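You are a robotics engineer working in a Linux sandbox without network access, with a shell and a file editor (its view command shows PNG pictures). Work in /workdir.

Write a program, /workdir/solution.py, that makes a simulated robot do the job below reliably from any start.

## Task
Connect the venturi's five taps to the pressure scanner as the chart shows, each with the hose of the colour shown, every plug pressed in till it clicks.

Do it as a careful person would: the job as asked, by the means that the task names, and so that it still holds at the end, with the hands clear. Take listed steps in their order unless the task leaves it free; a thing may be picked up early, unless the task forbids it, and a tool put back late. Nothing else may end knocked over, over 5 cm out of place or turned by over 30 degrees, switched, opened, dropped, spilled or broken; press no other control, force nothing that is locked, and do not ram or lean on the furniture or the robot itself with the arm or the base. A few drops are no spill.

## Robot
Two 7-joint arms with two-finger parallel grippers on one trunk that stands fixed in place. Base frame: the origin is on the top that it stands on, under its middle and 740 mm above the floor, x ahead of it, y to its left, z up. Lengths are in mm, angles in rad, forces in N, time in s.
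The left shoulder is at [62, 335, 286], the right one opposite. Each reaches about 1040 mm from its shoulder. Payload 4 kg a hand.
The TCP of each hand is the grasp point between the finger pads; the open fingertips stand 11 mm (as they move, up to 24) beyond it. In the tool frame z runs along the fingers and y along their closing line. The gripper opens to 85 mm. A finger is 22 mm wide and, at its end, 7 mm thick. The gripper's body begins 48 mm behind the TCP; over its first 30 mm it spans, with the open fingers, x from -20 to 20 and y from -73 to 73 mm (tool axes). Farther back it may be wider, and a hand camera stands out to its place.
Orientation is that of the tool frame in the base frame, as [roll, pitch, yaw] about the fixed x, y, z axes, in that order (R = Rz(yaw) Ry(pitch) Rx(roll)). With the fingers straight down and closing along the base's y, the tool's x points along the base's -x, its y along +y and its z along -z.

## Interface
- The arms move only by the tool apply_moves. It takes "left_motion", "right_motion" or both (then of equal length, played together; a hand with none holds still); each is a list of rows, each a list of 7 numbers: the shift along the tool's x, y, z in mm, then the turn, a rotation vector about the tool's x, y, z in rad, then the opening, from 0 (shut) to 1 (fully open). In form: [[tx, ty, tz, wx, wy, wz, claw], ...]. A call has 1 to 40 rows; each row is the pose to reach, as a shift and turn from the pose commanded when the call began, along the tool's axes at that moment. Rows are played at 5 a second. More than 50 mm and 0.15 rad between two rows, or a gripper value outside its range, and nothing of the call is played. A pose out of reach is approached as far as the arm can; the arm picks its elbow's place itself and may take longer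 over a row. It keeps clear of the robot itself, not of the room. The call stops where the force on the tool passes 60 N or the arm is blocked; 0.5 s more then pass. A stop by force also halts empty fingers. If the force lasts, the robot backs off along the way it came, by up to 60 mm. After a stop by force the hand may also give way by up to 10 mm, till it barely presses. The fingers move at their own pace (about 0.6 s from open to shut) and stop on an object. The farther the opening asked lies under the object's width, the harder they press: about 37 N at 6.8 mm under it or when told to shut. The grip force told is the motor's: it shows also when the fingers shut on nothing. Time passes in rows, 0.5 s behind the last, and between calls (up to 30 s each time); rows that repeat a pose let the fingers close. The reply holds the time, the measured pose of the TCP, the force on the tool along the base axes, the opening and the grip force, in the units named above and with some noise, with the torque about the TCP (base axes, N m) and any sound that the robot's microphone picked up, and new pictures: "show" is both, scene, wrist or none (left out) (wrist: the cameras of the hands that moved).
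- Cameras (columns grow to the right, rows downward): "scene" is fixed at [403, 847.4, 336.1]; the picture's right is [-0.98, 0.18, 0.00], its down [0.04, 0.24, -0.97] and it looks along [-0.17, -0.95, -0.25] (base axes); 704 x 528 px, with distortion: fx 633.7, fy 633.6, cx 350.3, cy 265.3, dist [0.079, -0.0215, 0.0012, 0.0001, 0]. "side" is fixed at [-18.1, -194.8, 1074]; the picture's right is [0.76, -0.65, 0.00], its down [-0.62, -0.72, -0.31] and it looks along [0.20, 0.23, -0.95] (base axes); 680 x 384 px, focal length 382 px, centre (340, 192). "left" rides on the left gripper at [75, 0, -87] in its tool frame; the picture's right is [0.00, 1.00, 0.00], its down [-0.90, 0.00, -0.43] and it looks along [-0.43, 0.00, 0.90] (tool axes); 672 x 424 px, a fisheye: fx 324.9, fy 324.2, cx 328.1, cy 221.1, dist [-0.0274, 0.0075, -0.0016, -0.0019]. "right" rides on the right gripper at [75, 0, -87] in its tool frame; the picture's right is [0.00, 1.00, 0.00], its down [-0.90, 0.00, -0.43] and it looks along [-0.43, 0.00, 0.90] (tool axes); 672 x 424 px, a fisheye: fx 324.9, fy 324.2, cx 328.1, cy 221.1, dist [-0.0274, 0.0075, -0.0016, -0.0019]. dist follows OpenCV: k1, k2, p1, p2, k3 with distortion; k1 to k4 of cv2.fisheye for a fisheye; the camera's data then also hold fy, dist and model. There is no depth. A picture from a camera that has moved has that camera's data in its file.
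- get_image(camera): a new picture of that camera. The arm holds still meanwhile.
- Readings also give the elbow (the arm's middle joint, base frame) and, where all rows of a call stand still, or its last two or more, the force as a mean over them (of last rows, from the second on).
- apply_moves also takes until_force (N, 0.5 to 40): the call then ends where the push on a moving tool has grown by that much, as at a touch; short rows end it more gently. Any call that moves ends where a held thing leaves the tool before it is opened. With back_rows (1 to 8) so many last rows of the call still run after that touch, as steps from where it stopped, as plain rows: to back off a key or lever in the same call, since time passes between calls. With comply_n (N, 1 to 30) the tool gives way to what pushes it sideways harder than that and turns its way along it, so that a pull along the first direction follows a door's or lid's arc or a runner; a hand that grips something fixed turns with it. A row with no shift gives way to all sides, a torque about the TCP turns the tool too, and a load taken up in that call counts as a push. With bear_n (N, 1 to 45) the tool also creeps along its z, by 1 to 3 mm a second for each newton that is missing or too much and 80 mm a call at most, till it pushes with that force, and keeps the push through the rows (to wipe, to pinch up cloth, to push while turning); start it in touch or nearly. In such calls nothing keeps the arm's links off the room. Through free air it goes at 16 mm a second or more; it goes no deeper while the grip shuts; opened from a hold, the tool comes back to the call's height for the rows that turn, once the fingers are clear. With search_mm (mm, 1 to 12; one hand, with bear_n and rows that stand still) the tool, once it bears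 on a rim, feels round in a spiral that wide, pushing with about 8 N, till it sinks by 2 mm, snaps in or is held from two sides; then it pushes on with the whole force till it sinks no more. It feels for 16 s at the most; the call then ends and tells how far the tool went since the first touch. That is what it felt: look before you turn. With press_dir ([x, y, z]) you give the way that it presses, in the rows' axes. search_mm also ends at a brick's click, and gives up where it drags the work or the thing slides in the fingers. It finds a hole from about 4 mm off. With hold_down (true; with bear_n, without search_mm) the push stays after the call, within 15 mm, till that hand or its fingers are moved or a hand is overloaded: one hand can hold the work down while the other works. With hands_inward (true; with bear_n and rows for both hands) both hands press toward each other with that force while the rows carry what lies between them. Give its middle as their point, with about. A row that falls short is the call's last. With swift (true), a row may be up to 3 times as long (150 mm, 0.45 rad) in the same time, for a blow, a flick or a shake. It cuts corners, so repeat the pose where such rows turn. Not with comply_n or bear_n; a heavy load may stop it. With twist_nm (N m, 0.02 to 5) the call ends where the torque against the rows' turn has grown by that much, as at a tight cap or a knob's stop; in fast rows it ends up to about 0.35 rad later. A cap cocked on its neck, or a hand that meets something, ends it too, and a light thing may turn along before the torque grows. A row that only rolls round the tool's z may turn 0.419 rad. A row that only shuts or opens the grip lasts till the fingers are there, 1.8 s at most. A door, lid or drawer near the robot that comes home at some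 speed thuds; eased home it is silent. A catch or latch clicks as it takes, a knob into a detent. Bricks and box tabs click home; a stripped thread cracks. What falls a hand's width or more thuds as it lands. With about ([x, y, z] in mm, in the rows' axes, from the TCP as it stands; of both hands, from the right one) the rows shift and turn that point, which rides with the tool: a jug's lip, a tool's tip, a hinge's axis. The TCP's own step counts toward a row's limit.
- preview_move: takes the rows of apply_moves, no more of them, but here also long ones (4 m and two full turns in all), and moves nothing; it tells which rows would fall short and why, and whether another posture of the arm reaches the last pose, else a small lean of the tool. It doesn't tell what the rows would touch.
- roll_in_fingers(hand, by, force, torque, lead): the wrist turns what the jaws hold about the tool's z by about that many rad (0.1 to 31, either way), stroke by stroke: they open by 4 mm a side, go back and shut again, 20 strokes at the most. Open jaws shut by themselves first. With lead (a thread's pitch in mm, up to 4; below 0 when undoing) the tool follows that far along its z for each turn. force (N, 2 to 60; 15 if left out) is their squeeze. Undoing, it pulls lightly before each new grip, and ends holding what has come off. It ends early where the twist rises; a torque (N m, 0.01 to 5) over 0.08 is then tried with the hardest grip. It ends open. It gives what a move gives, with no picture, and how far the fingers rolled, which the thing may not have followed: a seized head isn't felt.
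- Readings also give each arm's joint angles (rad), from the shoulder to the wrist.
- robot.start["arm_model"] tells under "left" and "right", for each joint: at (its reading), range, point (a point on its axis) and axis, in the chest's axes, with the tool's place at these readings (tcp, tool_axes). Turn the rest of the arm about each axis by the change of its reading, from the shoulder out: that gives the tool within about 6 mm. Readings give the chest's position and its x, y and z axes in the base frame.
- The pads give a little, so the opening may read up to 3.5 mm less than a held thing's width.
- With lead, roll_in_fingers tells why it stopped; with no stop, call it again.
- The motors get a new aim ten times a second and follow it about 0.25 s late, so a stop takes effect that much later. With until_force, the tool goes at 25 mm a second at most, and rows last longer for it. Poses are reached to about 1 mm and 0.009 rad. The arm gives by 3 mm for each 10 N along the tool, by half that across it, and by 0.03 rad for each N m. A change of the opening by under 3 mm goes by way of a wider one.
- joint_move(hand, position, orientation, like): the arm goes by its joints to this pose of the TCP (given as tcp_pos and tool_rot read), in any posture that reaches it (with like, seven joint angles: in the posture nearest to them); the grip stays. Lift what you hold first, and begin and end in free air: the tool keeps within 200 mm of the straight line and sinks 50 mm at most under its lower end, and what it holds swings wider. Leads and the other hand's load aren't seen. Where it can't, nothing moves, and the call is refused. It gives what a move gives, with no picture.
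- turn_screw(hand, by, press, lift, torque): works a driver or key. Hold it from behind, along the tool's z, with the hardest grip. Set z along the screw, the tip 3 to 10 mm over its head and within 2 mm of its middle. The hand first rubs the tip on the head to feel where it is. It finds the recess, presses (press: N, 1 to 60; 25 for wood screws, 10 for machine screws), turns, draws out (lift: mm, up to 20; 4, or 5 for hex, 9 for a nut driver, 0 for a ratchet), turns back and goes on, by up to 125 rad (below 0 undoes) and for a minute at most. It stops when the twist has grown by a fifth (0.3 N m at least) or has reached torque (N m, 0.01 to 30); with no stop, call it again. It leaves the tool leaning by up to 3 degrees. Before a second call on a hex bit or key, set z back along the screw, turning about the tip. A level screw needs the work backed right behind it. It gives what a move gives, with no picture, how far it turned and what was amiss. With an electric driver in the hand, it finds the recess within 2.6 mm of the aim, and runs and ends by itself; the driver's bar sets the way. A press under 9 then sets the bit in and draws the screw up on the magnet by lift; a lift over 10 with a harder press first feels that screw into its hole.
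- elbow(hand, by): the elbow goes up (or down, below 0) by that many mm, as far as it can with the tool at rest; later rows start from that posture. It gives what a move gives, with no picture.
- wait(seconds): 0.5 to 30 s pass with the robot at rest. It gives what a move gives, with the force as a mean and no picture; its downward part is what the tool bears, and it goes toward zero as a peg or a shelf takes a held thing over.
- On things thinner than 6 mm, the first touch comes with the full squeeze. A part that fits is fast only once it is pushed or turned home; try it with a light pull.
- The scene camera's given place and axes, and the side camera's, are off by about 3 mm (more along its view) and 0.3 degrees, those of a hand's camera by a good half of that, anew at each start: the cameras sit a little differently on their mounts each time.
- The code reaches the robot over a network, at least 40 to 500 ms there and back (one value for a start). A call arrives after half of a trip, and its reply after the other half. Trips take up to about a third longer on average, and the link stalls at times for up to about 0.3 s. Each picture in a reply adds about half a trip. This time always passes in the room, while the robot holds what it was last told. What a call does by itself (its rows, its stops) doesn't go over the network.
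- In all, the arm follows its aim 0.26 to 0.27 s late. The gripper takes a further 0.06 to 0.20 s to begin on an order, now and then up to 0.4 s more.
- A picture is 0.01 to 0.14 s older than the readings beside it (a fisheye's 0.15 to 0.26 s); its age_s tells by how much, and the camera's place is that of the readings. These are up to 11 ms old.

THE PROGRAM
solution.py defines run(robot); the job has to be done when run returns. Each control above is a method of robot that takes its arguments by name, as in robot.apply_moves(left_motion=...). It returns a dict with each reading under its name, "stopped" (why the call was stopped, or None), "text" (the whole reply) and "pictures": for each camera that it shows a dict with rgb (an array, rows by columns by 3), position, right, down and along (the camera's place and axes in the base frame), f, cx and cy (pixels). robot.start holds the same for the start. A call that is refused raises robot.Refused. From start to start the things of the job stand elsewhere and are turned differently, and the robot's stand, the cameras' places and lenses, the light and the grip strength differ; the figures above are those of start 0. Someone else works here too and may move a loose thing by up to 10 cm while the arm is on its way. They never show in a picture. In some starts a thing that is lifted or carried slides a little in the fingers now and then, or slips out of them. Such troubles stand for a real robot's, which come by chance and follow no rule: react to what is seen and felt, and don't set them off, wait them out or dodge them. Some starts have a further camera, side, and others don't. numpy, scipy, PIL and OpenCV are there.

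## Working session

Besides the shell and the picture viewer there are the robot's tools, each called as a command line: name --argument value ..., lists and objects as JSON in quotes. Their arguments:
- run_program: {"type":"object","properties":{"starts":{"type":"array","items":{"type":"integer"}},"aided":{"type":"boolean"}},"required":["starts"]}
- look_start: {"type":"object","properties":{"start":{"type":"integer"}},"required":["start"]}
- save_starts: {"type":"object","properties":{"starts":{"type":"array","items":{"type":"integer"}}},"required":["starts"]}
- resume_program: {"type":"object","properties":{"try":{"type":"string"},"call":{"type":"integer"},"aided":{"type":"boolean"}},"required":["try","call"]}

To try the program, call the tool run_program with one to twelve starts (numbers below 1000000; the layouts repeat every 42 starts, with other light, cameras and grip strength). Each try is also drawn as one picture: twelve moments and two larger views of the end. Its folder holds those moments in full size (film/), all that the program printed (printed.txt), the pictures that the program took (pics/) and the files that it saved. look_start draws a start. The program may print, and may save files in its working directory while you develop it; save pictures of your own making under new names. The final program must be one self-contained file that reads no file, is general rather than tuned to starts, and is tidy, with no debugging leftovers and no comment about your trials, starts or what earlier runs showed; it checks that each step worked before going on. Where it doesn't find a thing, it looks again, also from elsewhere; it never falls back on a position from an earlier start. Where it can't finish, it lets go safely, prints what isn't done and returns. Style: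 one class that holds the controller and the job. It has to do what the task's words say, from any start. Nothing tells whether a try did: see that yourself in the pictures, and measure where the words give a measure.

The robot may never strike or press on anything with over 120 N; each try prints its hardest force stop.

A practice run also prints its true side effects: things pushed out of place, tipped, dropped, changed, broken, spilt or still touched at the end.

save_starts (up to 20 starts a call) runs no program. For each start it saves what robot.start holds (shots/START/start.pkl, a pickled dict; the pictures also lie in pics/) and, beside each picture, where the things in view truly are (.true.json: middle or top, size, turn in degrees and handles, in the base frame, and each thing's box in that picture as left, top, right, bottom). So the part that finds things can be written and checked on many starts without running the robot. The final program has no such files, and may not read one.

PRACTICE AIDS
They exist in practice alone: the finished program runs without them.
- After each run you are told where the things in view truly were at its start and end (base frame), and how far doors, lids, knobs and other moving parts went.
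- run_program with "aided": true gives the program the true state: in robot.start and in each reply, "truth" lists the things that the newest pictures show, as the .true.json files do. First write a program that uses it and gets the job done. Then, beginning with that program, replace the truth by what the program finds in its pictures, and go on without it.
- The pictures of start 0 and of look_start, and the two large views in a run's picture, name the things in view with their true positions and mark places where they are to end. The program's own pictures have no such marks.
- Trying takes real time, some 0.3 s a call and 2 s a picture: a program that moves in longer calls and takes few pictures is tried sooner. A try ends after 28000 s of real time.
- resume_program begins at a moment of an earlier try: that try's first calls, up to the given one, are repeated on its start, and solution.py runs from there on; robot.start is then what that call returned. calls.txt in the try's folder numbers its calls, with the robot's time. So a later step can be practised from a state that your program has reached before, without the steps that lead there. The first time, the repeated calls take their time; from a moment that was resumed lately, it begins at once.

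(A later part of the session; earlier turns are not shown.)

run_program --starts '[1000,2021,31422,271835,123456,500001,777777,90026,4226,155,40,41]'

```text
start 1000: the program ran to its end; ended at 807 s after 367 calls; force stops 0; side effects: none; picture: runs/038_start1000/film.png
truly, at the start (base frame, mm): red pressure hose middle [275.0, -152.0, 4.0]; red hose plug middle [160.0, -128.0, 8.0], turned -89.0 degrees; red hose plug middle [389.0, -124.0, 8.0], turned -90.0 degrees; yellow pressure hose middle [273.0, -323.0, 4.0]; yellow hose plug middle [156.0, -331.0, 8.0], turned -73.0 degrees; yellow hose plug middle [374.0, -264.0, 8.0], turned -73.0 degrees; green pressure hose middle [191.0, 16.0, 6.0]; green hose plug middle [105.0, 95.0, 8.0], turned -119.0 degrees; green hose plug middle [304.0, -15.0, 8.0], turned -119.0 degrees; blue pressure hose middle [141.0, -139.0, 4.0]; blue hose plug middle [26.0, -117.0, 8.0], turned -87.0 degrees; blue hose plug middle [253.0, -106.0, 8.0], turned -87.0 degrees; white pressure hose middle [219.0, -94.0, 4.0]; white hose plug middle [110.0, -38.0, 8.0], turned -106.0 degrees; white hose plug middle [329.0, -101.0, 8.0], turned -106.0 degrees; venturi logbook middle [578.0, -290.0, 7.0], turned -177.0 degrees
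truly, at the end (base frame, mm): red pressure hose middle [278.0, 308.0, 98.0]; red hose plug middle [325.0, 264.0, 55.0], turned 65.0 degrees; red hose plug middle [205.0, 320.0, 57.0], turned -26.0 degrees; yellow pressure hose middle [273.0, 219.0, 112.0]; yellow hose plug middle [205.0, 265.0, 57.0], turned -29.0 degrees; yellow hose plug middle [325.0, 155.0, 55.0], turned 134.0 degrees; green pressure hose middle [254.0, 275.0, 108.0]; green hose plug middle [325.0, 320.0, 55.0], turned -149.0 degrees; green hose plug middle [205.0, 210.0, 57.0], turned 147.0 degrees; blue pressure hose middle [255.0, 109.0, 113.0]; blue hose plug middle [205.0, 155.0, 57.0], turned -88.0 degrees; blue hose plug middle [325.0, 100.0, 55.0], turned 162.0 degrees; white pressure hose middle [250.0, 165.0, 100.0]; white hose plug middle [325.0, 210.0, 55.0], turned 172.0 degrees; white hose plug middle [205.0, 100.0, 57.0], turned 158.0 degrees; cell thumb nut middle [325.0, 665.0, 8.0], turned -90.0 degrees
All five hoses are connected.

start 2021: the program ran to its end; ended at 766 s after 359 calls; force stops 0; side effects: none; picture: runs/038_start2021/film.png
truly, at the start (base frame, mm): red pressure hose middle [187.0, -124.0, 5.0]; red hose plug middle [70.0, -109.0, 8.0], turned -83.0 degrees; red hose plug middle [296.0, -84.0, 8.0], turned -82.0 degrees; yellow pressure hose middle [323.0, -371.0, 4.0]; yellow hose plug middle [211.0, -339.0, 8.0], turned -93.0 degrees; yellow hose plug middle [438.0, -350.0, 8.0], turned -93.0 degrees; green pressure hose middle [294.0, -104.0, 4.0]; green hose plug middle [186.0, -57.0, 8.0], turned -100.0 degrees; green hose plug middle [411.0, -97.0, 8.0], turned -100.0 degrees; blue pressure hose middle [292.0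, -312.0, 4.0]; blue hose plug middle [178.0, -283.0, 8.0], turned -91.0 degrees; blue hose plug middle [406.0, -287.0, 8.0], turned -91.0 degrees; white pressure hose middle [177.0, -208.0, 4.0]; white hose plug middle [71.0, -160.0, 8.0], turned -101.0 degrees; white hose plug middle [294.0, -203.0, 8.0], turned -101.0 degrees; hose chart middle [553.0, 193.0, 133.0], turned -89.0 degrees
truly, at the end (base frame, mm): red pressure hose middle [307.0, 219.0, 103.0]; red hose plug middle [255.0, 270.0, 57.0], turned -61.0 degrees; red hose plug middle [375.0, 215.0, 55.0], turned -147.0 degrees; yellow pressure hose middle [328.0, 173.0, 107.0]; yellow hose plug middle [375.0, 105.0, 55.0], turned 30.0 degrees; yellow hose plug middle [255.0, 215.0, 57.0], turned 68.0 degrees; green pressure hose middle [327.0, 206.0, 109.0]; green hose plug middle [255.0, 160.0, 57.0], turned 23.0 degrees; green hose plug middle [375.0, 270.0, 55.0], turned -15.0 degrees; blue pressure hose middle [306.0, 61.0, 111.0]; blue hose plug middle [255.0, 105.0, 57.0], turned -91.0 degrees; blue hose plug middle [375.0, 50.0, 55.0], turned 144.0 degrees; white pressure hose middle [299.0, 120.0, 101.0]; white hose plug middle [375.0, 160.0, 55.0], turned 152.0 degrees; white hose plug middle [255.0, 50.0, 57.0], turned 137.0 degrees; cell thumb nut middle [310.0, 615.0, 8.0], turned -90.0 degrees
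All five hoses are connected.

start 31422: the program ran to its end; ended at 849 s after 411 calls; force stops 0; side effects: none; picture: runs/038_start31422/film.png
truly, at the start (base frame, mm): red pressure hose middle [240.0, -162.0, 4.0]; red hose plug middle [125.0, -139.0, 8.0], turned -88.0 degrees; red hose plug middle [352.0, -132.0, 8.0], turned -88.0 degrees; yellow pressure hose middle [192.0, -302.0, 4.0]; yellow hose plug middle [84.0, -259.0, 8.0], turned -98.0 degrees; yellow hose plug middle [309.0, -293.0, 8.0], turned -98.0 degrees; green pressure hose middle [363.0, -40.0, 4.0]; green hose plug middle [256.0, -6.0, 8.0], turned -96.0 degrees; green hose plug middle [483.0, -29.0, 8.0], turned -96.0 degrees; blue pressure hose middle [117.0, -201.0, 4.0]; blue hose plug middle [33.0, -119.0, 8.0], turned -121.0 degrees; blue hose plug middle [228.0, -237.0, 8.0], turned -121.0 degrees; white pressure hose middle [293.0, -99.0, 4.0]; white hose plug middle [177.0, -85.0, 8.0], turned -84.0 degrees; white hose plug middle [404.0, -60.0, 8.0], turned -83.0 degrees; venturi logbook middle [578.0, -290.0, 7.0], turned -177.0 degrees
truly, at the end (base frame, mm): red pressure hose middle [281.0, 313.0, 91.0]; red hose plug middle [325.0, 265.0, 55.0], turned 30.0 degrees; red hose plug middle [205.0, 320.0, 57.0], turned 13.0 degrees; yellow pressure hose middle [275.0, 222.0, 108.0]; yellow hose plug middle [325.0, 155.0, 55.0], turned 82.0 degrees; yellow hose plug middle [205.0, 265.0, 57.0], turned 76.0 degrees; green pressure hose middle [252.0, 275.0, 105.0]; green hose plug middle [325.0, 320.0, 55.0], turned 169.0 degrees; green hose plug middle [205.0, 210.0, 57.0], turned 135.0 degrees; blue pressure hose middle [255.0, 105.0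, 112.0]; blue hose plug middle [204.0, 155.0, 57.0], turned -66.0 degrees; blue hose plug middle [325.0, 100.0, 55.0], turned -148.0 degrees; white pressure hose middle [273.0, 145.0, 103.0]; white hose plug middle [205.0, 100.0, 57.0], turned -16.0 degrees; white hose plug middle [325.0, 210.0, 55.0], turned -136.0 degrees; hose chart middle [509.0, 222.0, 133.0], turned -97.0 degrees
All five hoses are connected.

start 271835: the program ran to its end; ended at 774 s after 377 calls; force stops 0; side effects: none; picture: runs/038_start271835/film.png
truly, at the start (base frame, mm): red pressure hose middle [402.0, -212.0, 10.0]; red hose plug middle [303.0, -149.0, 8.0], turned -110.0 degrees; red hose plug middle [518.0, -226.0, 8.0], turned -110.0 degrees; yellow pressure hose middle [259.0, -401.0, 4.0]; yellow hose plug middle [150.0, -358.0, 8.0], turned -98.0 degrees; yellow hose plug middle [376.0, -391.0, 8.0], turned -98.0 degrees; green pressure hose middle [249.0, -115.0, 4.0]; green hose plug middle [135.0, -86.0, 8.0], turned -91.0 degrees; green hose plug middle [363.0, -91.0, 8.0], turned -91.0 degrees; blue pressure hose middle [314.0, -324.0, 4.0]; blue hose plug middle [199.0, -298.0, 8.0], turned -89.0 degrees; blue hose plug middle [427.0, -295.0, 8.0], turned -89.0 degrees; white pressure hose middle [312.0, -257.0, 4.0]; white hose plug middle [203.0, -214.0, 8.0], turned -98.0 degrees; white hose plug middle [429.0, -247.0, 8.0], turned -98.0 degrees; hose chart middle [560.0, 116.0, 133.0], turned -98.0 degrees
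truly, at the end (base frame, mm): red pressure hose middle [307.0, 169.0, 107.0]; red hose plug middle [255.0, 220.0, 57.0], turned -65.0 degrees; red hose plug middle [375.0, 165.0, 55.0], turned -162.0 degrees; yellow pressure hose middle [304.0, 96.0, 106.0]; yellow hose plug middle [255.0, 165.0, 57.0], turned -91.0 degrees; yellow hose plug middle [375.0, 55.0, 55.0], turned -152.0 degrees; green pressure hose middle [302.0, 174.0, 108.0]; green hose plug middle [375.0, 220.0, 55.0], turned -163.0 degrees; green hose plug middle [255.0, 110.0, 57.0], turned 143.0 degrees; blue pressure hose middle [330.0, 50.0, 110.0]; blue hose plug middle [375.0, 0.0, 55.0], turned 22.0 degrees; blue hose plug middle [255.0, 55.0, 57.0], turned 53.0 degrees; white pressure hose middle [320.0, 51.0, 113.0]; white hose plug middle [255.0, 0.0, 57.0], turned 36.0 degrees; white hose plug middle [375.0, 110.0, 55.0], turned -101.0 degrees; cell thumb nut middle [375.0, 565.0, 8.0], turned -90.0 degrees
All five hoses are connected.

start 123456: the program ran to its end; ended at 838 s after 363 calls; force stops 0; side effects: none; picture: runs/038_start123456/film.png
truly, at the start (base frame, mm): red pressure hose middle [285.0, -232.0, 4.0]; red hose plug middle [170.0, -208.0, 8.0], turned -88.0 degrees; red hose plug middle [398.0, -202.0, 8.0], turned -88.0 degrees; yellow pressure hose middle [297.0, -331.0, 4.0]; yellow hose plug middle [192.0, -281.0, 8.0], turned -103.0 degrees; yellow hose plug middle [414.0, -330.0, 8.0], turned -103.0 degrees; green pressure hose middle [303.0, -71.0, 4.0]; green hose plug middle [186.0, -59.0, 8.0], turned -82.0 degrees; green hose plug middle [412.0, -29.0, 8.0], turned -82.0 degrees; blue pressure hose middle [402.0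, -280.0, 4.0]; blue hose plug middle [286.0, -298.0, 8.0], turned -68.0 degrees; blue hose plug middle [497.0, -212.0, 8.0], turned -68.0 degrees; white pressure hose middle [374.0, -171.0, 4.0]; white hose plug middle [261.0, -157.0, 8.0], turned -84.0 degrees; white hose plug middle [488.0, -135.0, 8.0], turned -85.0 degrees; hose chart middle [587.0, 150.0, 133.0], turned -88.0 degrees
truly, at the end (base frame, mm): red pressure hose middle [307.0, 221.0, 107.0]; red hose plug middle [255.0, 270.0, 57.0], turned -48.0 degrees; red hose plug middle [375.0, 215.0, 55.0], turned -164.0 degrees; yellow pressure hose middle [311.0, 153.0, 112.0]; yellow hose plug middle [255.0, 215.0, 57.0], turned -58.0 degrees; yellow hose plug middle [375.0, 105.0, 55.0], turned 151.0 degrees; green pressure hose middle [302.0, 224.0, 108.0]; green hose plug middle [375.0, 270.0, 55.0], turned -165.0 degrees; green hose plug middle [255.0, 160.0, 57.0], turned 137.0 degrees; blue pressure hose middle [307.0, 61.0, 106.0]; blue hose plug middle [255.0, 105.0, 57.0], turned -91.0 degrees; blue hose plug middle [375.0, 50.0, 55.0], turned 134.0 degrees; white pressure hose middle [301.0, 119.0, 102.0]; white hose plug middle [375.0, 160.0, 55.0], turned 165.0 degrees; white hose plug middle [255.0, 50.0, 57.0], turned 136.0 degrees; cell thumb nut middle [310.0, 615.0, 8.0], turned -90.0 degrees
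All five hoses are connected.

start 500001: the program ran to its end; ended at 777 s after 346 calls; force stops 0; side effects: none; picture: runs/038_start500001/film.png
truly, at the start (base frame, mm): red pressure hose middle [419.0, -99.0, 4.0]; red hose plug middle [306.0, -63.0, 8.0], turned -94.0 degrees; red hose plug middle [534.0, -81.0, 8.0], turned -95.0 degrees; yellow pressure hose middle [299.0, -371.0, 4.0]; yellow hose plug middle [184.0, -355.0, 8.0], turned -85.0 degrees; yellow hose plug middle [411.0, -334.0, 8.0], turned -85.0 degrees; green pressure hose middle [309.0, -97.0, 8.0]; green hose plug middle [193.0, -76.0, 8.0], turned -87.0 degrees; green hose plug middle [422.0, -65.0, 8.0], turned -89.0 degrees; blue pressure hose middle [337.0, -241.0, 4.0]; blue hose plug middle [220.0, -245.0, 8.0], turned -75.0 degrees; blue hose plug middle [440.0, -186.0, 8.0], turned -75.0 degrees; white pressure hose middle [266.0, -176.0, 4.0]; white hose plug middle [154.0, -143.0, 8.0], turned -93.0 degrees; white hose plug middle [381.0, -156.0, 8.0], turned -93.0 degrees; venturi logbook middle [628.0, -340.0, 7.0], turned -177.0 degrees
truly, at the end (base frame, mm): red pressure hose middle [319.0, 267.0, 113.0]; red hose plug middle [375.0, 215.0, 55.0], turned 45.0 degrees; red hose plug middle [255.0, 270.0, 57.0], turned 155.0 degrees; yellow pressure hose middle [330.0, 174.0, 103.0]; yellow hose plug middle [375.0, 105.0, 55.0], turned 37.0 degrees; yellow hose plug middle [255.0, 215.0, 57.0], turned 42.0 degrees; green pressure hose middle [329.0, 206.0, 106.0]; green hose plug middle [255.0, 160.0, 57.0], turned 17.0 degrees; green hose plug middle [375.0, 270.0, 55.0], turned -7.0 degrees; blue pressure hose middle [306.0,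 58.0, 113.0]; blue hose plug middle [255.0, 105.0, 57.0], turned -90.0 degrees; blue hose plug middle [375.0, 50.0, 55.0], turned 173.0 degrees; white pressure hose middle [299.0, 119.0, 98.0]; white hose plug middle [375.0, 160.0, 55.0], turned 166.0 degrees; white hose plug middle [255.0, 50.0, 57.0], turned 133.0 degrees; cell thumb nut middle [310.0, 615.0, 8.0], turned -90.0 degrees
All five hoses are connected.

start 777777: the program ran to its end; ended at 737 s after 346 calls; force stops 0; side effects: none; picture: runs/038_start777777/film.png
truly, at the start (base frame, mm): red pressure hose middle [333.0, -215.0, 4.0]; red hose plug middle [218.0, -192.0, 8.0], turned -88.0 degrees; red hose plug middle [445.0, -185.0, 8.0], turned -88.0 degrees; yellow pressure hose middle [267.0, -356.0, 4.0]; yellow hose plug middle [155.0, -324.0, 8.0], turned -93.0 degrees; yellow hose plug middle [382.0, -337.0, 8.0], turned -93.0 degrees; green pressure hose middle [296.0, -102.0, 7.0]; green hose plug middle [182.0, -68.0, 8.0], turned -92.0 degrees; green hose plug middle [413.0, -89.0, 8.0], turned -98.0 degrees; blue pressure hose middle [348.0, -297.0, 4.0]; blue hose plug middle [243.0, -243.0, 8.0], turned -104.0 degrees; blue hose plug middle [464.0, -299.0, 8.0], turned -104.0 degrees; white pressure hose middle [220.0, -110.0, 4.0]; white hose plug middle [105.0, -130.0, 8.0], turned -67.0 degrees; white hose plug middle [316.0, -42.0, 8.0], turned -67.0 degrees; hose chart middle [583.0, 199.0, 133.0], turned -86.0 degrees
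truly, at the end (base frame, mm): red pressure hose middle [307.0, 221.0, 108.0]; red hose plug middle [255.0, 270.0, 57.0], turned -43.0 degrees; red hose plug middle [375.0, 215.0, 55.0], turned -152.0 degrees; yellow pressure hose middle [310.0, 152.0, 107.0]; yellow hose plug middle [254.0, 215.0, 57.0], turned -62.0 degrees; yellow hose plug middle [375.0, 105.0, 55.0], turned 154.0 degrees; green pressure hose middle [324.0, 208.0, 110.0]; green hose plug middle [255.0, 160.0, 57.0], turned 33.0 degrees; green hose plug middle [375.0, 270.0, 55.0], turned -25.0 degrees; blue pressure hose middle [303.0, 56.0, 112.0]; blue hose plug middle [254.0, 105.0, 59.0], turned -92.0 degrees; blue hose plug middle [375.0, 50.0, 55.0], turned -176.0 degrees; white pressure hose middle [324.0, 92.0, 105.0]; white hose plug middle [255.0, 50.0, 57.0], turned -47.0 degrees; white hose plug middle [375.0, 160.0, 55.0], turned -117.0 degrees; cell thumb nut middle [375.0, 615.0, 8.0], turned -90.0 degrees
All five hoses are connected.

start 90026: the program ran to its end; ended at 745 s after 343 calls; force stops 0; side effects: none; picture: runs/038_start90026/film.png
truly, at the start (base frame, mm): red pressure hose middle [208.0, -83.0, 17.0]; red hose plug middle [92.0, -84.0, 8.0], turned -81.0 degrees; red hose plug middle [319.0, -57.0, 8.0], turned -87.0 degrees; yellow pressure hose middle [230.0, -305.0, 4.0]; yellow hose plug middle [141.0, -228.0, 8.0], turned -118.0 degrees; yellow hose plug middle [343.0, -334.0, 8.0], turned -118.0 degrees; green pressure hose middle [380.0, -88.0, 4.0]; green hose plug middle [264.0, -74.0, 8.0], turned -83.0 degrees; green hose plug middle [490.0, -47.0, 8.0], turned -83.0 degrees; blue pressure hose middle [310.0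, -238.0, 4.0]; blue hose plug middle [197.0, -207.0, 8.0], turned -92.0 degrees; blue hose plug middle [425.0, -215.0, 8.0], turned -92.0 degrees; white pressure hose middle [249.0, -152.0, 4.0]; white hose plug middle [152.0, -86.0, 8.0], turned -110.0 degrees; white hose plug middle [365.0, -167.0, 8.0], turned -111.0 degrees; hose chart middle [577.0, 199.0, 133.0], turned -90.0 degrees
truly, at the end (base frame, mm): red pressure hose middle [309.0, 229.0, 110.0]; red hose plug middle [255.0, 270.0, 57.0], turned -32.0 degrees; red hose plug middle [375.0, 215.0, 55.0], turned -166.0 degrees; yellow pressure hose middle [315.0, 159.0, 114.0]; yellow hose plug middle [255.0, 215.0, 57.0], turned -56.0 degrees; yellow hose plug middle [375.0, 105.0, 55.0], turned 139.0 degrees; green pressure hose middle [305.0, 224.0, 111.0]; green hose plug middle [375.0, 270.0, 55.0], turned 164.0 degrees; green hose plug middle [255.0, 160.0, 57.0], turned 73.0 degrees; blue pressure hose middle [303.0, 61.0, 113.0]; blue hose plug middle [255.0, 105.0, 57.0], turned -91.0 degrees; blue hose plug middle [375.0, 50.0, 55.0], turned 157.0 degrees; white pressure hose middle [331.0, 93.0, 90.0]; white hose plug middle [255.0, 50.0, 57.0], turned -13.0 degrees; white hose plug middle [375.0, 160.0, 55.0], turned -30.0 degrees; cell thumb nut middle [375.0, 615.0, 8.0], turned -90.0 degrees
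All five hoses are connected.

start 4226: the program ran to its end; ended at 883 s after 406 calls; force stops 0; side effects: none; picture: runs/038_start4226/film.png
truly, at the start (base frame, mm): red pressure hose middle [221.0, -84.0, 6.0]; red hose plug middle [111.0, -34.0, 8.0], turned -102.0 degrees; red hose plug middle [334.0, -78.0, 8.0], turned -100.0 degrees; yellow pressure hose middle [230.0, -325.0, 4.0]; yellow hose plug middle [139.0, -251.0, 8.0], turned -116.0 degrees; yellow hose plug middle [344.0, -350.0, 8.0], turned -116.0 degrees; green pressure hose middle [350.0, -122.0, 13.0]; green hose plug middle [237.0, -102.0, 8.0], turned -87.0 degrees; green hose plug middle [465.0, -88.0, 8.0], turned -87.0 degrees; blue pressure hose middle [317.0, -235.0, 4.0]; blue hose plug middle [200.0, -223.0, 8.0], turned -82.0 degrees; blue hose plug middle [426.0, -193.0, 8.0], turned -82.0 degrees; white pressure hose middle [283.0, -180.0, 4.0]; white hose plug middle [166.0, -180.0, 8.0], turned -77.0 degrees; white hose plug middle [388.0, -129.0, 8.0], turned -77.0 degrees; hose chart middle [564.0, 173.0, 133.0], turned -83.0 degrees
truly, at the end (base frame, mm): red pressure hose middle [317.0, 257.0, 116.0]; red hose plug middle [255.0, 270.0, 57.0], turned -25.0 degrees; red hose plug middle [375.0, 214.0, 55.0], turned 104.0 degrees; yellow pressure hose middle [323.0, 166.0, 107.0]; yellow hose plug middle [255.0, 215.0, 57.0], turned -44.0 degrees; yellow hose plug middle [375.0, 105.0, 55.0], turned 137.0 degrees; green pressure hose middle [328.0, 207.0, 107.0]; green hose plug middle [255.0, 160.0, 57.0], turned 54.0 degrees; green hose plug middle [375.0, 270.0, 55.0], turned -41.0 degrees; blue pressure hose middle [305.0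, 57.0, 113.0]; blue hose plug middle [255.0, 105.0, 57.0], turned -90.0 degrees; blue hose plug middle [375.0, 50.0, 55.0], turned 176.0 degrees; white pressure hose middle [324.0, 92.0, 104.0]; white hose plug middle [255.0, 50.0, 57.0], turned -41.0 degrees; white hose plug middle [375.0, 160.0, 55.0], turned -124.0 degrees; cell thumb nut middle [310.0, 615.0, 8.0], turned -90.0 degrees
Setback: the plug in the right hand could not be pressed home
Setback: the fingers missed the hanging plug
All five hoses are connected.

start 155: the program ran to its end; ended at 852 s after 400 calls; force stops 0; side effects: none; picture: runs/038_start155/film.png
truly, at the start (base frame, mm): red pressure hose middle [322.0, -180.0, 4.0]; red hose plug middle [205.0, -165.0, 8.0], turned -84.0 degrees; red hose plug middle [432.0, -140.0, 8.0], turned -84.0 degrees; yellow pressure hose middle [164.0, -284.0, 4.0]; yellow hose plug middle [76.0, -208.0, 8.0], turned -118.0 degrees; yellow hose plug middle [278.0, -314.0, 8.0], turned -118.0 degrees; green pressure hose middle [175.0, 28.0, 4.0]; green hose plug middle [74.0, 87.0, 8.0], turned -107.0 degrees; green hose plug middle [292.0, 20.0, 8.0], turned -107.0 degrees; blue pressure hose middle [160.0, -228.0, 4.0]; blue hose plug middle [69.0, -155.0, 8.0], turned -115.0 degrees; blue hose plug middle [274.0, -253.0, 8.0], turned -115.0 degrees; white pressure hose middle [362.0, -79.0, 4.0]; white hose plug middle [256.0, -29.0, 8.0], turned -102.0 degrees; white hose plug middle [479.0, -77.0, 8.0], turned -102.0 degrees; hose chart middle [519.0, 302.0, 133.0], turned -93.0 degrees
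truly, at the end (base frame, mm): red pressure hose middle [281.0, 314.0, 95.0]; red hose plug middle [325.0, 265.0, 55.0], turned 33.0 degrees; red hose plug middle [205.0, 320.0, 57.0], turned 12.0 degrees; yellow pressure hose middle [260.0, 213.0, 101.0]; yellow hose plug middle [205.0, 265.0, 57.0], turned 45.0 degrees; yellow hose plug middle [325.0, 155.0, 55.0], turned -136.0 degrees; green pressure hose middle [267.0, 264.0, 100.0]; green hose plug middle [325.0, 320.0, 55.0], turned -101.0 degrees; green hose plug middle [205.0, 210.0, 57.0], turned 72.0 degrees; blue pressure hose middle [257.0, 103.0, 109.0]; blue hose plug middle [205.0, 155.0, 57.0], turned -58.0 degrees; blue hose plug middle [325.0, 100.0, 55.0], turned -117.0 degrees; white pressure hose middle [248.0, 168.0, 96.0]; white hose plug middle [325.0, 210.0, 55.0], turned 161.0 degrees; white hose plug middle [205.0, 100.0, 57.0], turned 158.0 degrees; cell thumb nut middle [260.0, 665.0, 8.0], turned -90.0 degrees
All five hoses are connected.

start 40: the program ran to its end; ended at 708 s after 335 calls; force stops 0; side effects: none; picture: runs/038_start40/film.png
truly, at the start (base frame, mm): red pressure hose middle [390.0, -217.0, 4.0]; red hose plug middle [273.0, -209.0, 8.0], turned -81.0 degrees; red hose plug middle [498.0, -171.0, 8.0], turned -81.0 degrees; yellow pressure hose middle [299.0, -362.0, 4.0]; yellow hose plug middle [183.0, -344.0, 8.0], turned -86.0 degrees; yellow hose plug middle [411.0, -327.0, 8.0], turned -86.0 degrees; green pressure hose middle [193.0, -48.0, 4.0]; green hose plug middle [95.0, 16.0, 8.0], turned -110.0 degrees; green hose plug middle [309.0, -61.0, 8.0], turned -110.0 degrees; blue pressure hose middle [261.0, -292.0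, 4.0]; blue hose plug middle [147.0, -265.0, 8.0], turned -90.0 degrees; blue hose plug middle [375.0, -265.0, 8.0], turned -90.0 degrees; white pressure hose middle [291.0, -138.0, 4.0]; white hose plug middle [181.0, -98.0, 8.0], turned -97.0 degrees; white hose plug middle [408.0, -125.0, 8.0], turned -97.0 degrees; hose chart middle [534.0, 191.0, 133.0], turned -91.0 degrees
truly, at the end (base frame, mm): red pressure hose middle [308.0, 218.0, 104.0]; red hose plug middle [255.0, 270.0, 57.0], turned -59.0 degrees; red hose plug middle [375.0, 215.0, 55.0], turned -139.0 degrees; yellow pressure hose middle [327.0, 173.0, 108.0]; yellow hose plug middle [375.0, 105.0, 55.0], turned 19.0 degrees; yellow hose plug middle [255.0, 214.0, 57.0], turned 89.0 degrees; green pressure hose middle [322.0, 201.0, 110.0]; green hose plug middle [255.0, 160.0, 57.0], turned -89.0 degrees; green hose plug middle [375.0, 270.0, 55.0], turned -98.0 degrees; blue pressure hose middle [306.0, 62.0, 111.0]; blue hose plug middle [255.0, 105.0, 57.0], turned -88.0 degrees; blue hose plug middle [375.0, 50.0, 55.0], turned 129.0 degrees; white pressure hose middle [332.0, 92.0, 98.0]; white hose plug middle [255.0, 50.0, 57.0], turned -10.0 degrees; white hose plug middle [375.0, 160.0, 55.0], turned -18.0 degrees
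All five hoses are connected.

start 41: the program ran to its end; ended at 801 s after 361 calls; force stops 0; side effects: none; picture: runs/038_start41/film.png
truly, at the start (base frame, mm): red pressure hose middle [266.0, -264.0, 4.0]; red hose plug middle [152.0, -236.0, 8.0], turned -91.0 degrees; red hose plug middle [380.0, -238.0, 8.0], turned -91.0 degrees; yellow pressure hose middle [362.0, -411.0, 4.0]; yellow hose plug middle [255.0, -364.0, 8.0], turned -100.0 degrees; yellow hose plug middle [479.0, -406.0, 8.0], turned -100.0 degrees; green pressure hose middle [287.0, -102.0, 7.0]; green hose plug middle [176.0, -139.0, 8.0], turned 97.0 degrees; green hose plug middle [402.0, -122.0, 8.0], turned 93.0 degrees; blue pressure hose middle [366.0, -304.0, 4.0]; blue hose plug middle [250.0, -322.0, 8.0], turned -68.0 degrees; blue hose plug middle [462.0, -237.0, 8.0], turned -68.0 degrees; white pressure hose middle [204.0, -177.0, 4.0]; white hose plug middle [86.0, -200.0, 8.0], turned -62.0 degrees; white hose plug middle [311.0, -122.0, 8.0], turned -81.0 degrees; hose chart middle [580.0, 215.0, 133.0], turned -87.0 degrees
truly, at the end (base frame, mm): red pressure hose middle [305.0, 168.0, 106.0]; red hose plug middle [254.0, 220.0, 57.0], turned -78.0 degrees; red hose plug middle [375.0, 165.0, 55.0], turned -154.0 degrees; yellow pressure hose middle [303.0, 96.0, 104.0]; yellow hose plug middle [255.0, 165.0, 57.0], turned -92.0 degrees; yellow hose plug middle [375.0, 55.0, 55.0], turned -159.0 degrees; green pressure hose middle [304.0, 178.0, 108.0]; green hose plug middle [255.0, 110.0, 57.0], turned 97.0 degrees; green hose plug middle [375.0, 220.0, 55.0], turned 163.0 degrees; blue pressure hose middle [316.0, 52.0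, 108.0]; blue hose plug middle [375.0, 0.0, 55.0], turned 129.0 degrees; blue hose plug middle [255.0, 55.0, 57.0], turned 134.0 degrees; white pressure hose middle [304.0, 66.0, 110.0]; white hose plug middle [375.0, 109.0, 55.0], turned 159.0 degrees; white hose plug middle [255.0, 0.0, 57.0], turned 86.0 degrees; cell thumb nut middle [375.0, 565.0, 8.0], turned -90.0 degrees
All five hoses are connected.
```

```bash
cd /workdir && cmp solution.py old/final038.py && echo same && wc -l solution.py && ls runs | tail -14 && ls runs/038_start777777 && cat runs/038_start777777/printed.txt && cat runs/038_start4226/printed.txt
```

```text
same
1634 solution.py
037_start264
037_start275
038_start1000
038_start123456
038_start155
038_start2021
038_start271835
038_start31422
038_start40
038_start41
038_start4226
038_start500001
038_start777777
038_start90026
calls.txt
film
film.png
pics
printed.txt
solution.py
All five hoses are connected.
Setback: the plug in the right hand could not be pressed home
Setback: the fingers missed the hanging plug
All five hoses are connected.
```

View /workdir/runs/038_start777777/film.png

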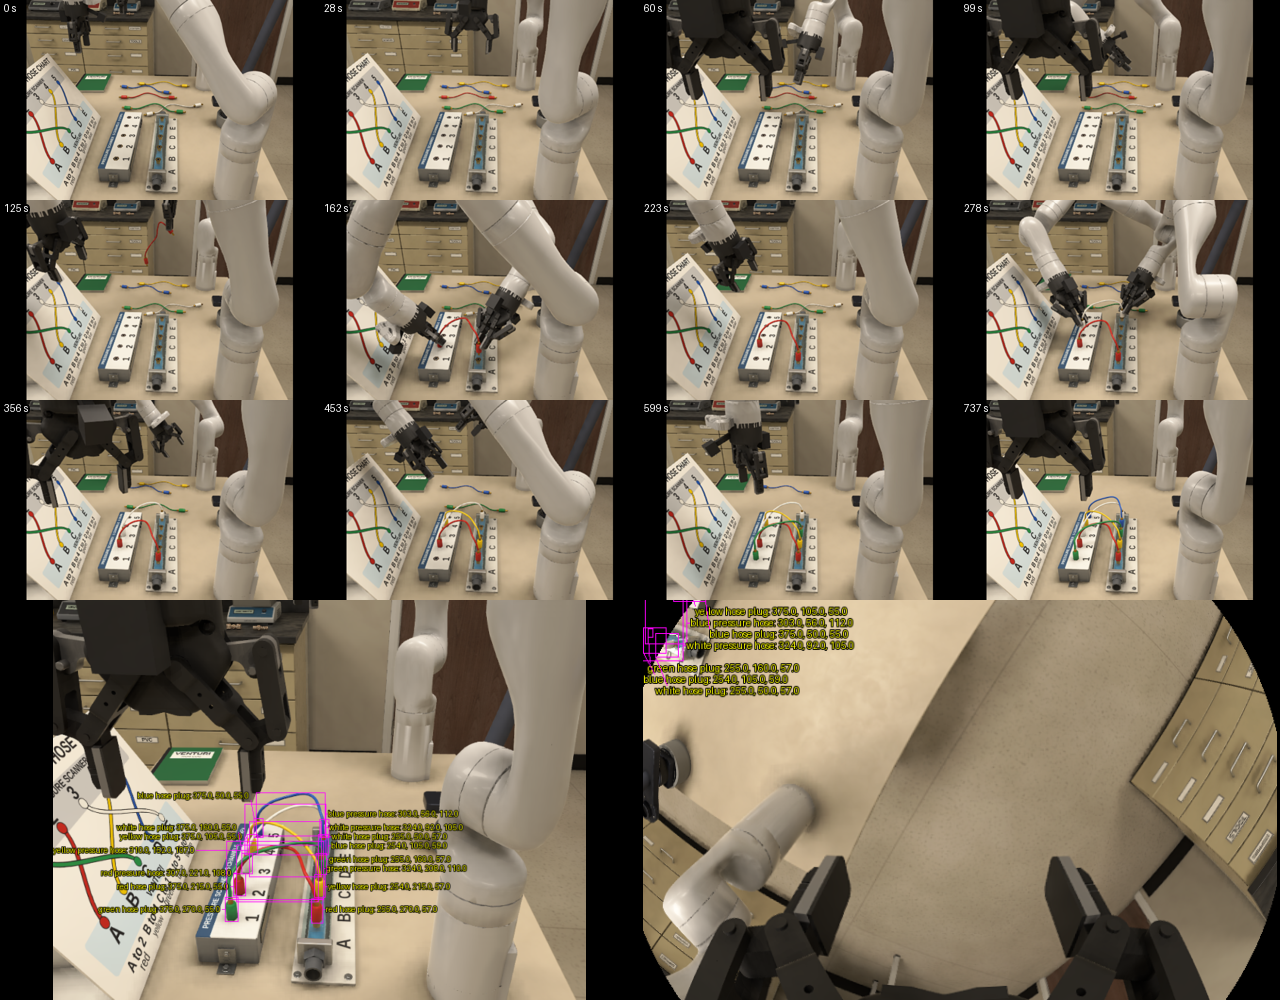

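```bash
cd /workdir && wc -l runs/038_start777777/calls.txt && head -5 runs/038_start777777/calls.txt | cut -c1-400 && grep -n -i "click" runs/038_start777777/calls.txt | cut -c1-500; ls src; cat build.sh
```

```text
346 runs/038_start777777/calls.txt
1 1.8 s apply_moves
2 3.6 s apply_moves
3 6.4 s joint_move
4 9.9 s joint_move
5 13.1 s joint_move
a_head.py
b_kin.py
c_cam.py
d_rig.py
e_grip.py
f_see.py
m_ctl.py
n_plan.py
o_job.py
#!/bin/bash
# build.sh [truth|dev|final]
cd /workdir
cat src/*.py > solution.py
case "$1" in
 truth) echo "USE_TRUTH=True" >> solution.py; cat devtail.py >> solution.py;;
 dev) echo "USE_TRUTH=False" >> solution.py; cat devtail.py >> solution.py;;
esac
python3 -c "import solution" && wc -l solution.py
```

```bash
cd /workdir && tail -75 runs/038_start777777/calls.txt | tr '\n' ';'; echo; cat res.py; cat devtail.py
```

```text
272 580.5 s apply_moves;273 585.1 s apply_moves;274 587.1 s apply_moves;275 588.4 s apply_moves;276 591.0 s joint_move;277 593.6 s joint_move;278 596.1 s joint_move;279 598.6 s joint_move;280 600.8 s joint_move;281 601.9 s wait;282 602.0 s get_image;283 616.7 s joint_move;284 620.0 s joint_move;285 621.1 s wait;286 621.2 s get_image;287 624.9 s joint_move;288 625.0 s get_image;289 626.9 s apply_moves;290 627.0 s get_image;291 629.0 s apply_moves;292 631.2 s apply_moves;293 632.8 s apply_moves;294 632.9 s get_image;295 637.7 s apply_moves;296 637.8 s get_image;297 642.6 s joint_move;298 645.4 s joint_move;299 648.5 s joint_move;300 648.6 s get_image;301 650.1 s wait;302 650.2 s get_image;303 652.5 s apply_moves;304 652.6 s get_image;305 654.0 s wait;306 654.0 s get_image;307 656.1 s apply_moves;308 656.2 s get_image;309 658.0 s apply_moves;310 658.1 s get_image;311 659.3 s apply_moves;312 661.1 s apply_moves;313 661.2 s get_image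;314 661.5 s get_image;315 665.7 s apply_moves;316 667.5 s apply_moves;317 667.6 s get_image;318 669.2 s apply_moves;319 672.3 s apply_moves;320 676.6 s apply_moves;321 676.7 s get_image;322 678.4 s apply_moves;323 681.4 s apply_moves;324 685.0 s apply_moves;325 686.7 s apply_moves;326 690.7 s apply_moves;327 692.7 s apply_moves;328 697.3 s apply_moves;329 699.4 s apply_moves;330 700.8 s apply_moves;331 704.7 s joint_move;332 707.2 s joint_move;333 710.6 s joint_move;334 713.8 s joint_move;335 714.9 s wait;336 715.0 s get_image;337 718.8 s joint_move;338 722.1 s joint_move;339 725.4 s joint_move;340 726.5 s wait;341 726.5 s get_image;342 729.5 s joint_move;343 732.0 s joint_move;344 733.1 s wait;345 733.2 s get_image;346 736.8 s joint_move;
# res.py RUNDIRNAME CALL 'code' : builds solution.py that restores the job's state and runs code (j = job)
import sys,pickle,base64,os,subprocess,textwrap
d,n,code=sys.argv[1],int(sys.argv[2]),sys.argv[3]
subprocess.run(['./build.sh','dev'])
state={}
if os.path.exists(f'runs/{d}/state.pkl'):
    with open(f'runs/{d}/state.pkl','rb') as f:
        while 1:
            try: k,s,r=pickle.load(f)
            except EOFError: break
            if k<=n: state=s
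            elif 'aim2' not in state: state['aim2']=s['aim']
    state['aim']=state.pop('aim2',state['aim'])
state['count']=n
open('solution.py','a').write(f'''
def run(robot):
    sys.stdout = open('log.txt', 'w', buffering=1)
    j = HoseJob(robot)
    vars(j).update(pickle.loads(__import__('base64').b64decode({base64.b64encode(pickle.dumps(state))!r})))
    try:
{textwrap.indent(code,' '*8)}
    except Exception: traceback.print_exc(file=sys.stdout)
    print('END', j.done, j.latched, j.reading['clock'], round(time.time() - T0))
''')
subprocess.run(['python3','-c','import solution'])


# ======== DEV
import pickle, sys, time, traceback
np.set_printoptions(precision=2, suppress=True, linewidth=200)
def true_plugs(truth, colour):
    hose = [t for t in truth if t['name'] == colour + ' pressure hose']
    out = []
    for t in truth:
        if t['name'] == colour + ' hose plug' and not any(length(p.raw - t['centre']) < 5 for p in out):
            c = np.array(t['centre'], float)
            if not hose: continue
            k = np.array(hose[0]['corners'], float); k = k[np.abs(length(k - c) - 26).argmin()]
            a = unit(c - k)
            out.append(Record(centre=c - 6 * a, axis=a, raw=c, d=length(k - c), tilt=t.get('tilt'), yaw=t.get('yaw')))
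    return out
def nearest_true(views, colour, centre, reach):
    ps = [p for p in true_plugs(sum((v.truth for v in views), []), colour) if length(p.centre - centre) < reach]
    return min(ps, key=lambda p: length(p.centre - centre), default=None)
def fmt(x):
    if isinstance(x, Record): return '{' + ' '.join(f'{k}={fmt(v)}' for k, v in vars(x).items() if k not in ('rgb','open','given','tools','dist','focal','truth','above','start','depth','place','axes','cache','plug') and not (k=='centre' and hasattr(x,'rgb'))) + '}'
    if isinstance(x, dict): return '{' + ' '.join(f'{k}:{fmt(v)}' for k, v in x.items()) + '}'
    if isinstance(x, (list, tuple)): return '[' + ' '.join(map(fmt, x)) + ']'
    if isinstance(x, (float, np.floating)): return f'{x:.2f}'
    return str(x).replace('\n', '')
def traced(name, f, method):
    def g(*a, **k):
        t = time.process_time()
        if method and name in ('pick', 'take_other_end', 'plug_in', 'press_in', 'withdraw', 'set_down', 'leave_plug', 'check_plugs', 'plugged_sockets', 'let_go'): print('>>', name, fmt(a[1:]))
        r = f(*a, **k)
        if r is not None or not method: print('  =', name, fmt(a[method:])[:260], '->', fmt(r)[:500], f'({time.process_time() - t:.1f}s)')
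        if not method and SAVE:
            strip = lambda x: ('view', x.n) if hasattr(x, 'rgb') else [strip(y) for y in x] if isinstance(x, list) else x
            with open('vision.pkl', 'ab') as o: pickle.dump((name, [strip(x) for x in a], r), o)
        return r
    return g
for _n in ('lying_plugs', 'plug_near', 'hanging_plug', 'held_plug', 'read_chart', 'find_rows', 'adjust_rows'):
    if _n in globals(): globals()[_n] = traced(_n, globals()[_n], 0)
for _n in ('pick', 'take_other_end', 'plug_in', 'press_in', 'withdraw', 'set_down', 'leave_plug', 'check_plugs', 'plugged_sockets', 'let_go', 'plan_pick', 'plan_meeting', 'choose_order', 'height_of', 'plan_draw'):
    if hasattr(HoseJob, _n): setattr(HoseJob, _n, traced(_n, getattr(HoseJob, _n), 1))
_rg = HoseJob.rate_grips
def rate_grips(self, colour):
    import contextlib, io
    with contextlib.redirect_stdout(io.StringIO()): r = _rg(self, colour)
    print('  = rate_grips x ->', [round(float(r[h, s]), 1) for h in HANDS for s in (36, 42, 47, 90)]); return r
HoseJob.rate_grips = rate_grips
_pc = HoseJob.plan_carries
def plan_carries(self, m, d):
    r = _pc(self, m, d); print('  = plan_carry x ->', fmt(min(r, key=lambda p: p.cost, default=None))); return r
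HoseJob.plan_carries = plan_carries
_call, _make_view = HoseJob.call, make_view
def call(self, name, **kw):
    if self.reading['clock'] - self.robot.start['clock'] > SIM_CAP or time.time() - T0 > REAL_CAP: raise SystemError('cap')
    try: r = _call(self, name, **kw)
    except self.robot.Refused as e:
        print('REFUSED', name, e, *([self.joints(kw['hand'])[0].tolist(), np.round(kw['like'], 3).tolist(), self.joints(OTHER[kw['hand']])[0].tolist(), kw['hand']] if 'like' in kw else [])); raise
    R = self.reading
    hs = [h for h in HANDS if h + '_motion' in kw or kw.get('hand') == h]
    extra = [l[:200] for l in R['text'].split('\n') if l and not l.startswith(('left_', 'right_', 'chest', 'clock', 'truth', 'left joints', 'right joints', 'stopped'))]
    self.count = getattr(self, 'count', 0) + 1
    print(f"#{self.count} {R['clock']:.0f}s", name[:5], *[f"{h[0]} {self.pose(h)[0].round(1)} F{np.round(R[h + '_force'])} w{R[h + '_grip_width']:.1f}" + (f" q{self.joints(h)[0]}" if name == 'joint_move' else '') for h in hs], {k: v for k, v in kw.items() if k in ('until_force', 'bear_n')} or '', 'STOP ' + r[:160] if r else '', extra or '')
    if SAVE:
        with open('state.pkl', 'ab') as o: pickle.dump((self.count, {k: v for k, v in vars(self).items() if k not in ('robot', 'reading', 'arms', 'glide')}, {k: v for k, v in R.items() if k not in ('pictures', 'text')}), o)
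    return r
HoseJob.call = call
T0 = time.time()
def look(self, hand):
    reply = self.robot.get_image(camera=hand)
    self.listen(reply)
    self.count = getattr(self, 'count', 0) + 1
    args = (reply["pictures"][hand], hand, self.mount_error[hand], self.white[hand], {h: (*self.pose(h), self.width(h)) for h in HANDS}, self.body(OTHER[hand]))
    v = make_view(*args); v.truth = reply.get('truth', []); v.n = self.count
    if SAVE: pickle.dump((args, v.truth), open(f'v{v.n:04d}.pkl', 'wb'))
    return v
HoseJob.look = look
SAVE = True
SIM_CAP, REAL_CAP = 1250, 3400
def run(robot):
    sys.stdout = open('log.txt', 'w', buffering=1)
    job = HoseJob(robot)
    try: job.run()
    except Exception: traceback.print_exc(file=sys.stdout)
    print('END', job.done, job.latched, job.reading['clock'], round(time.time() - T0))
```

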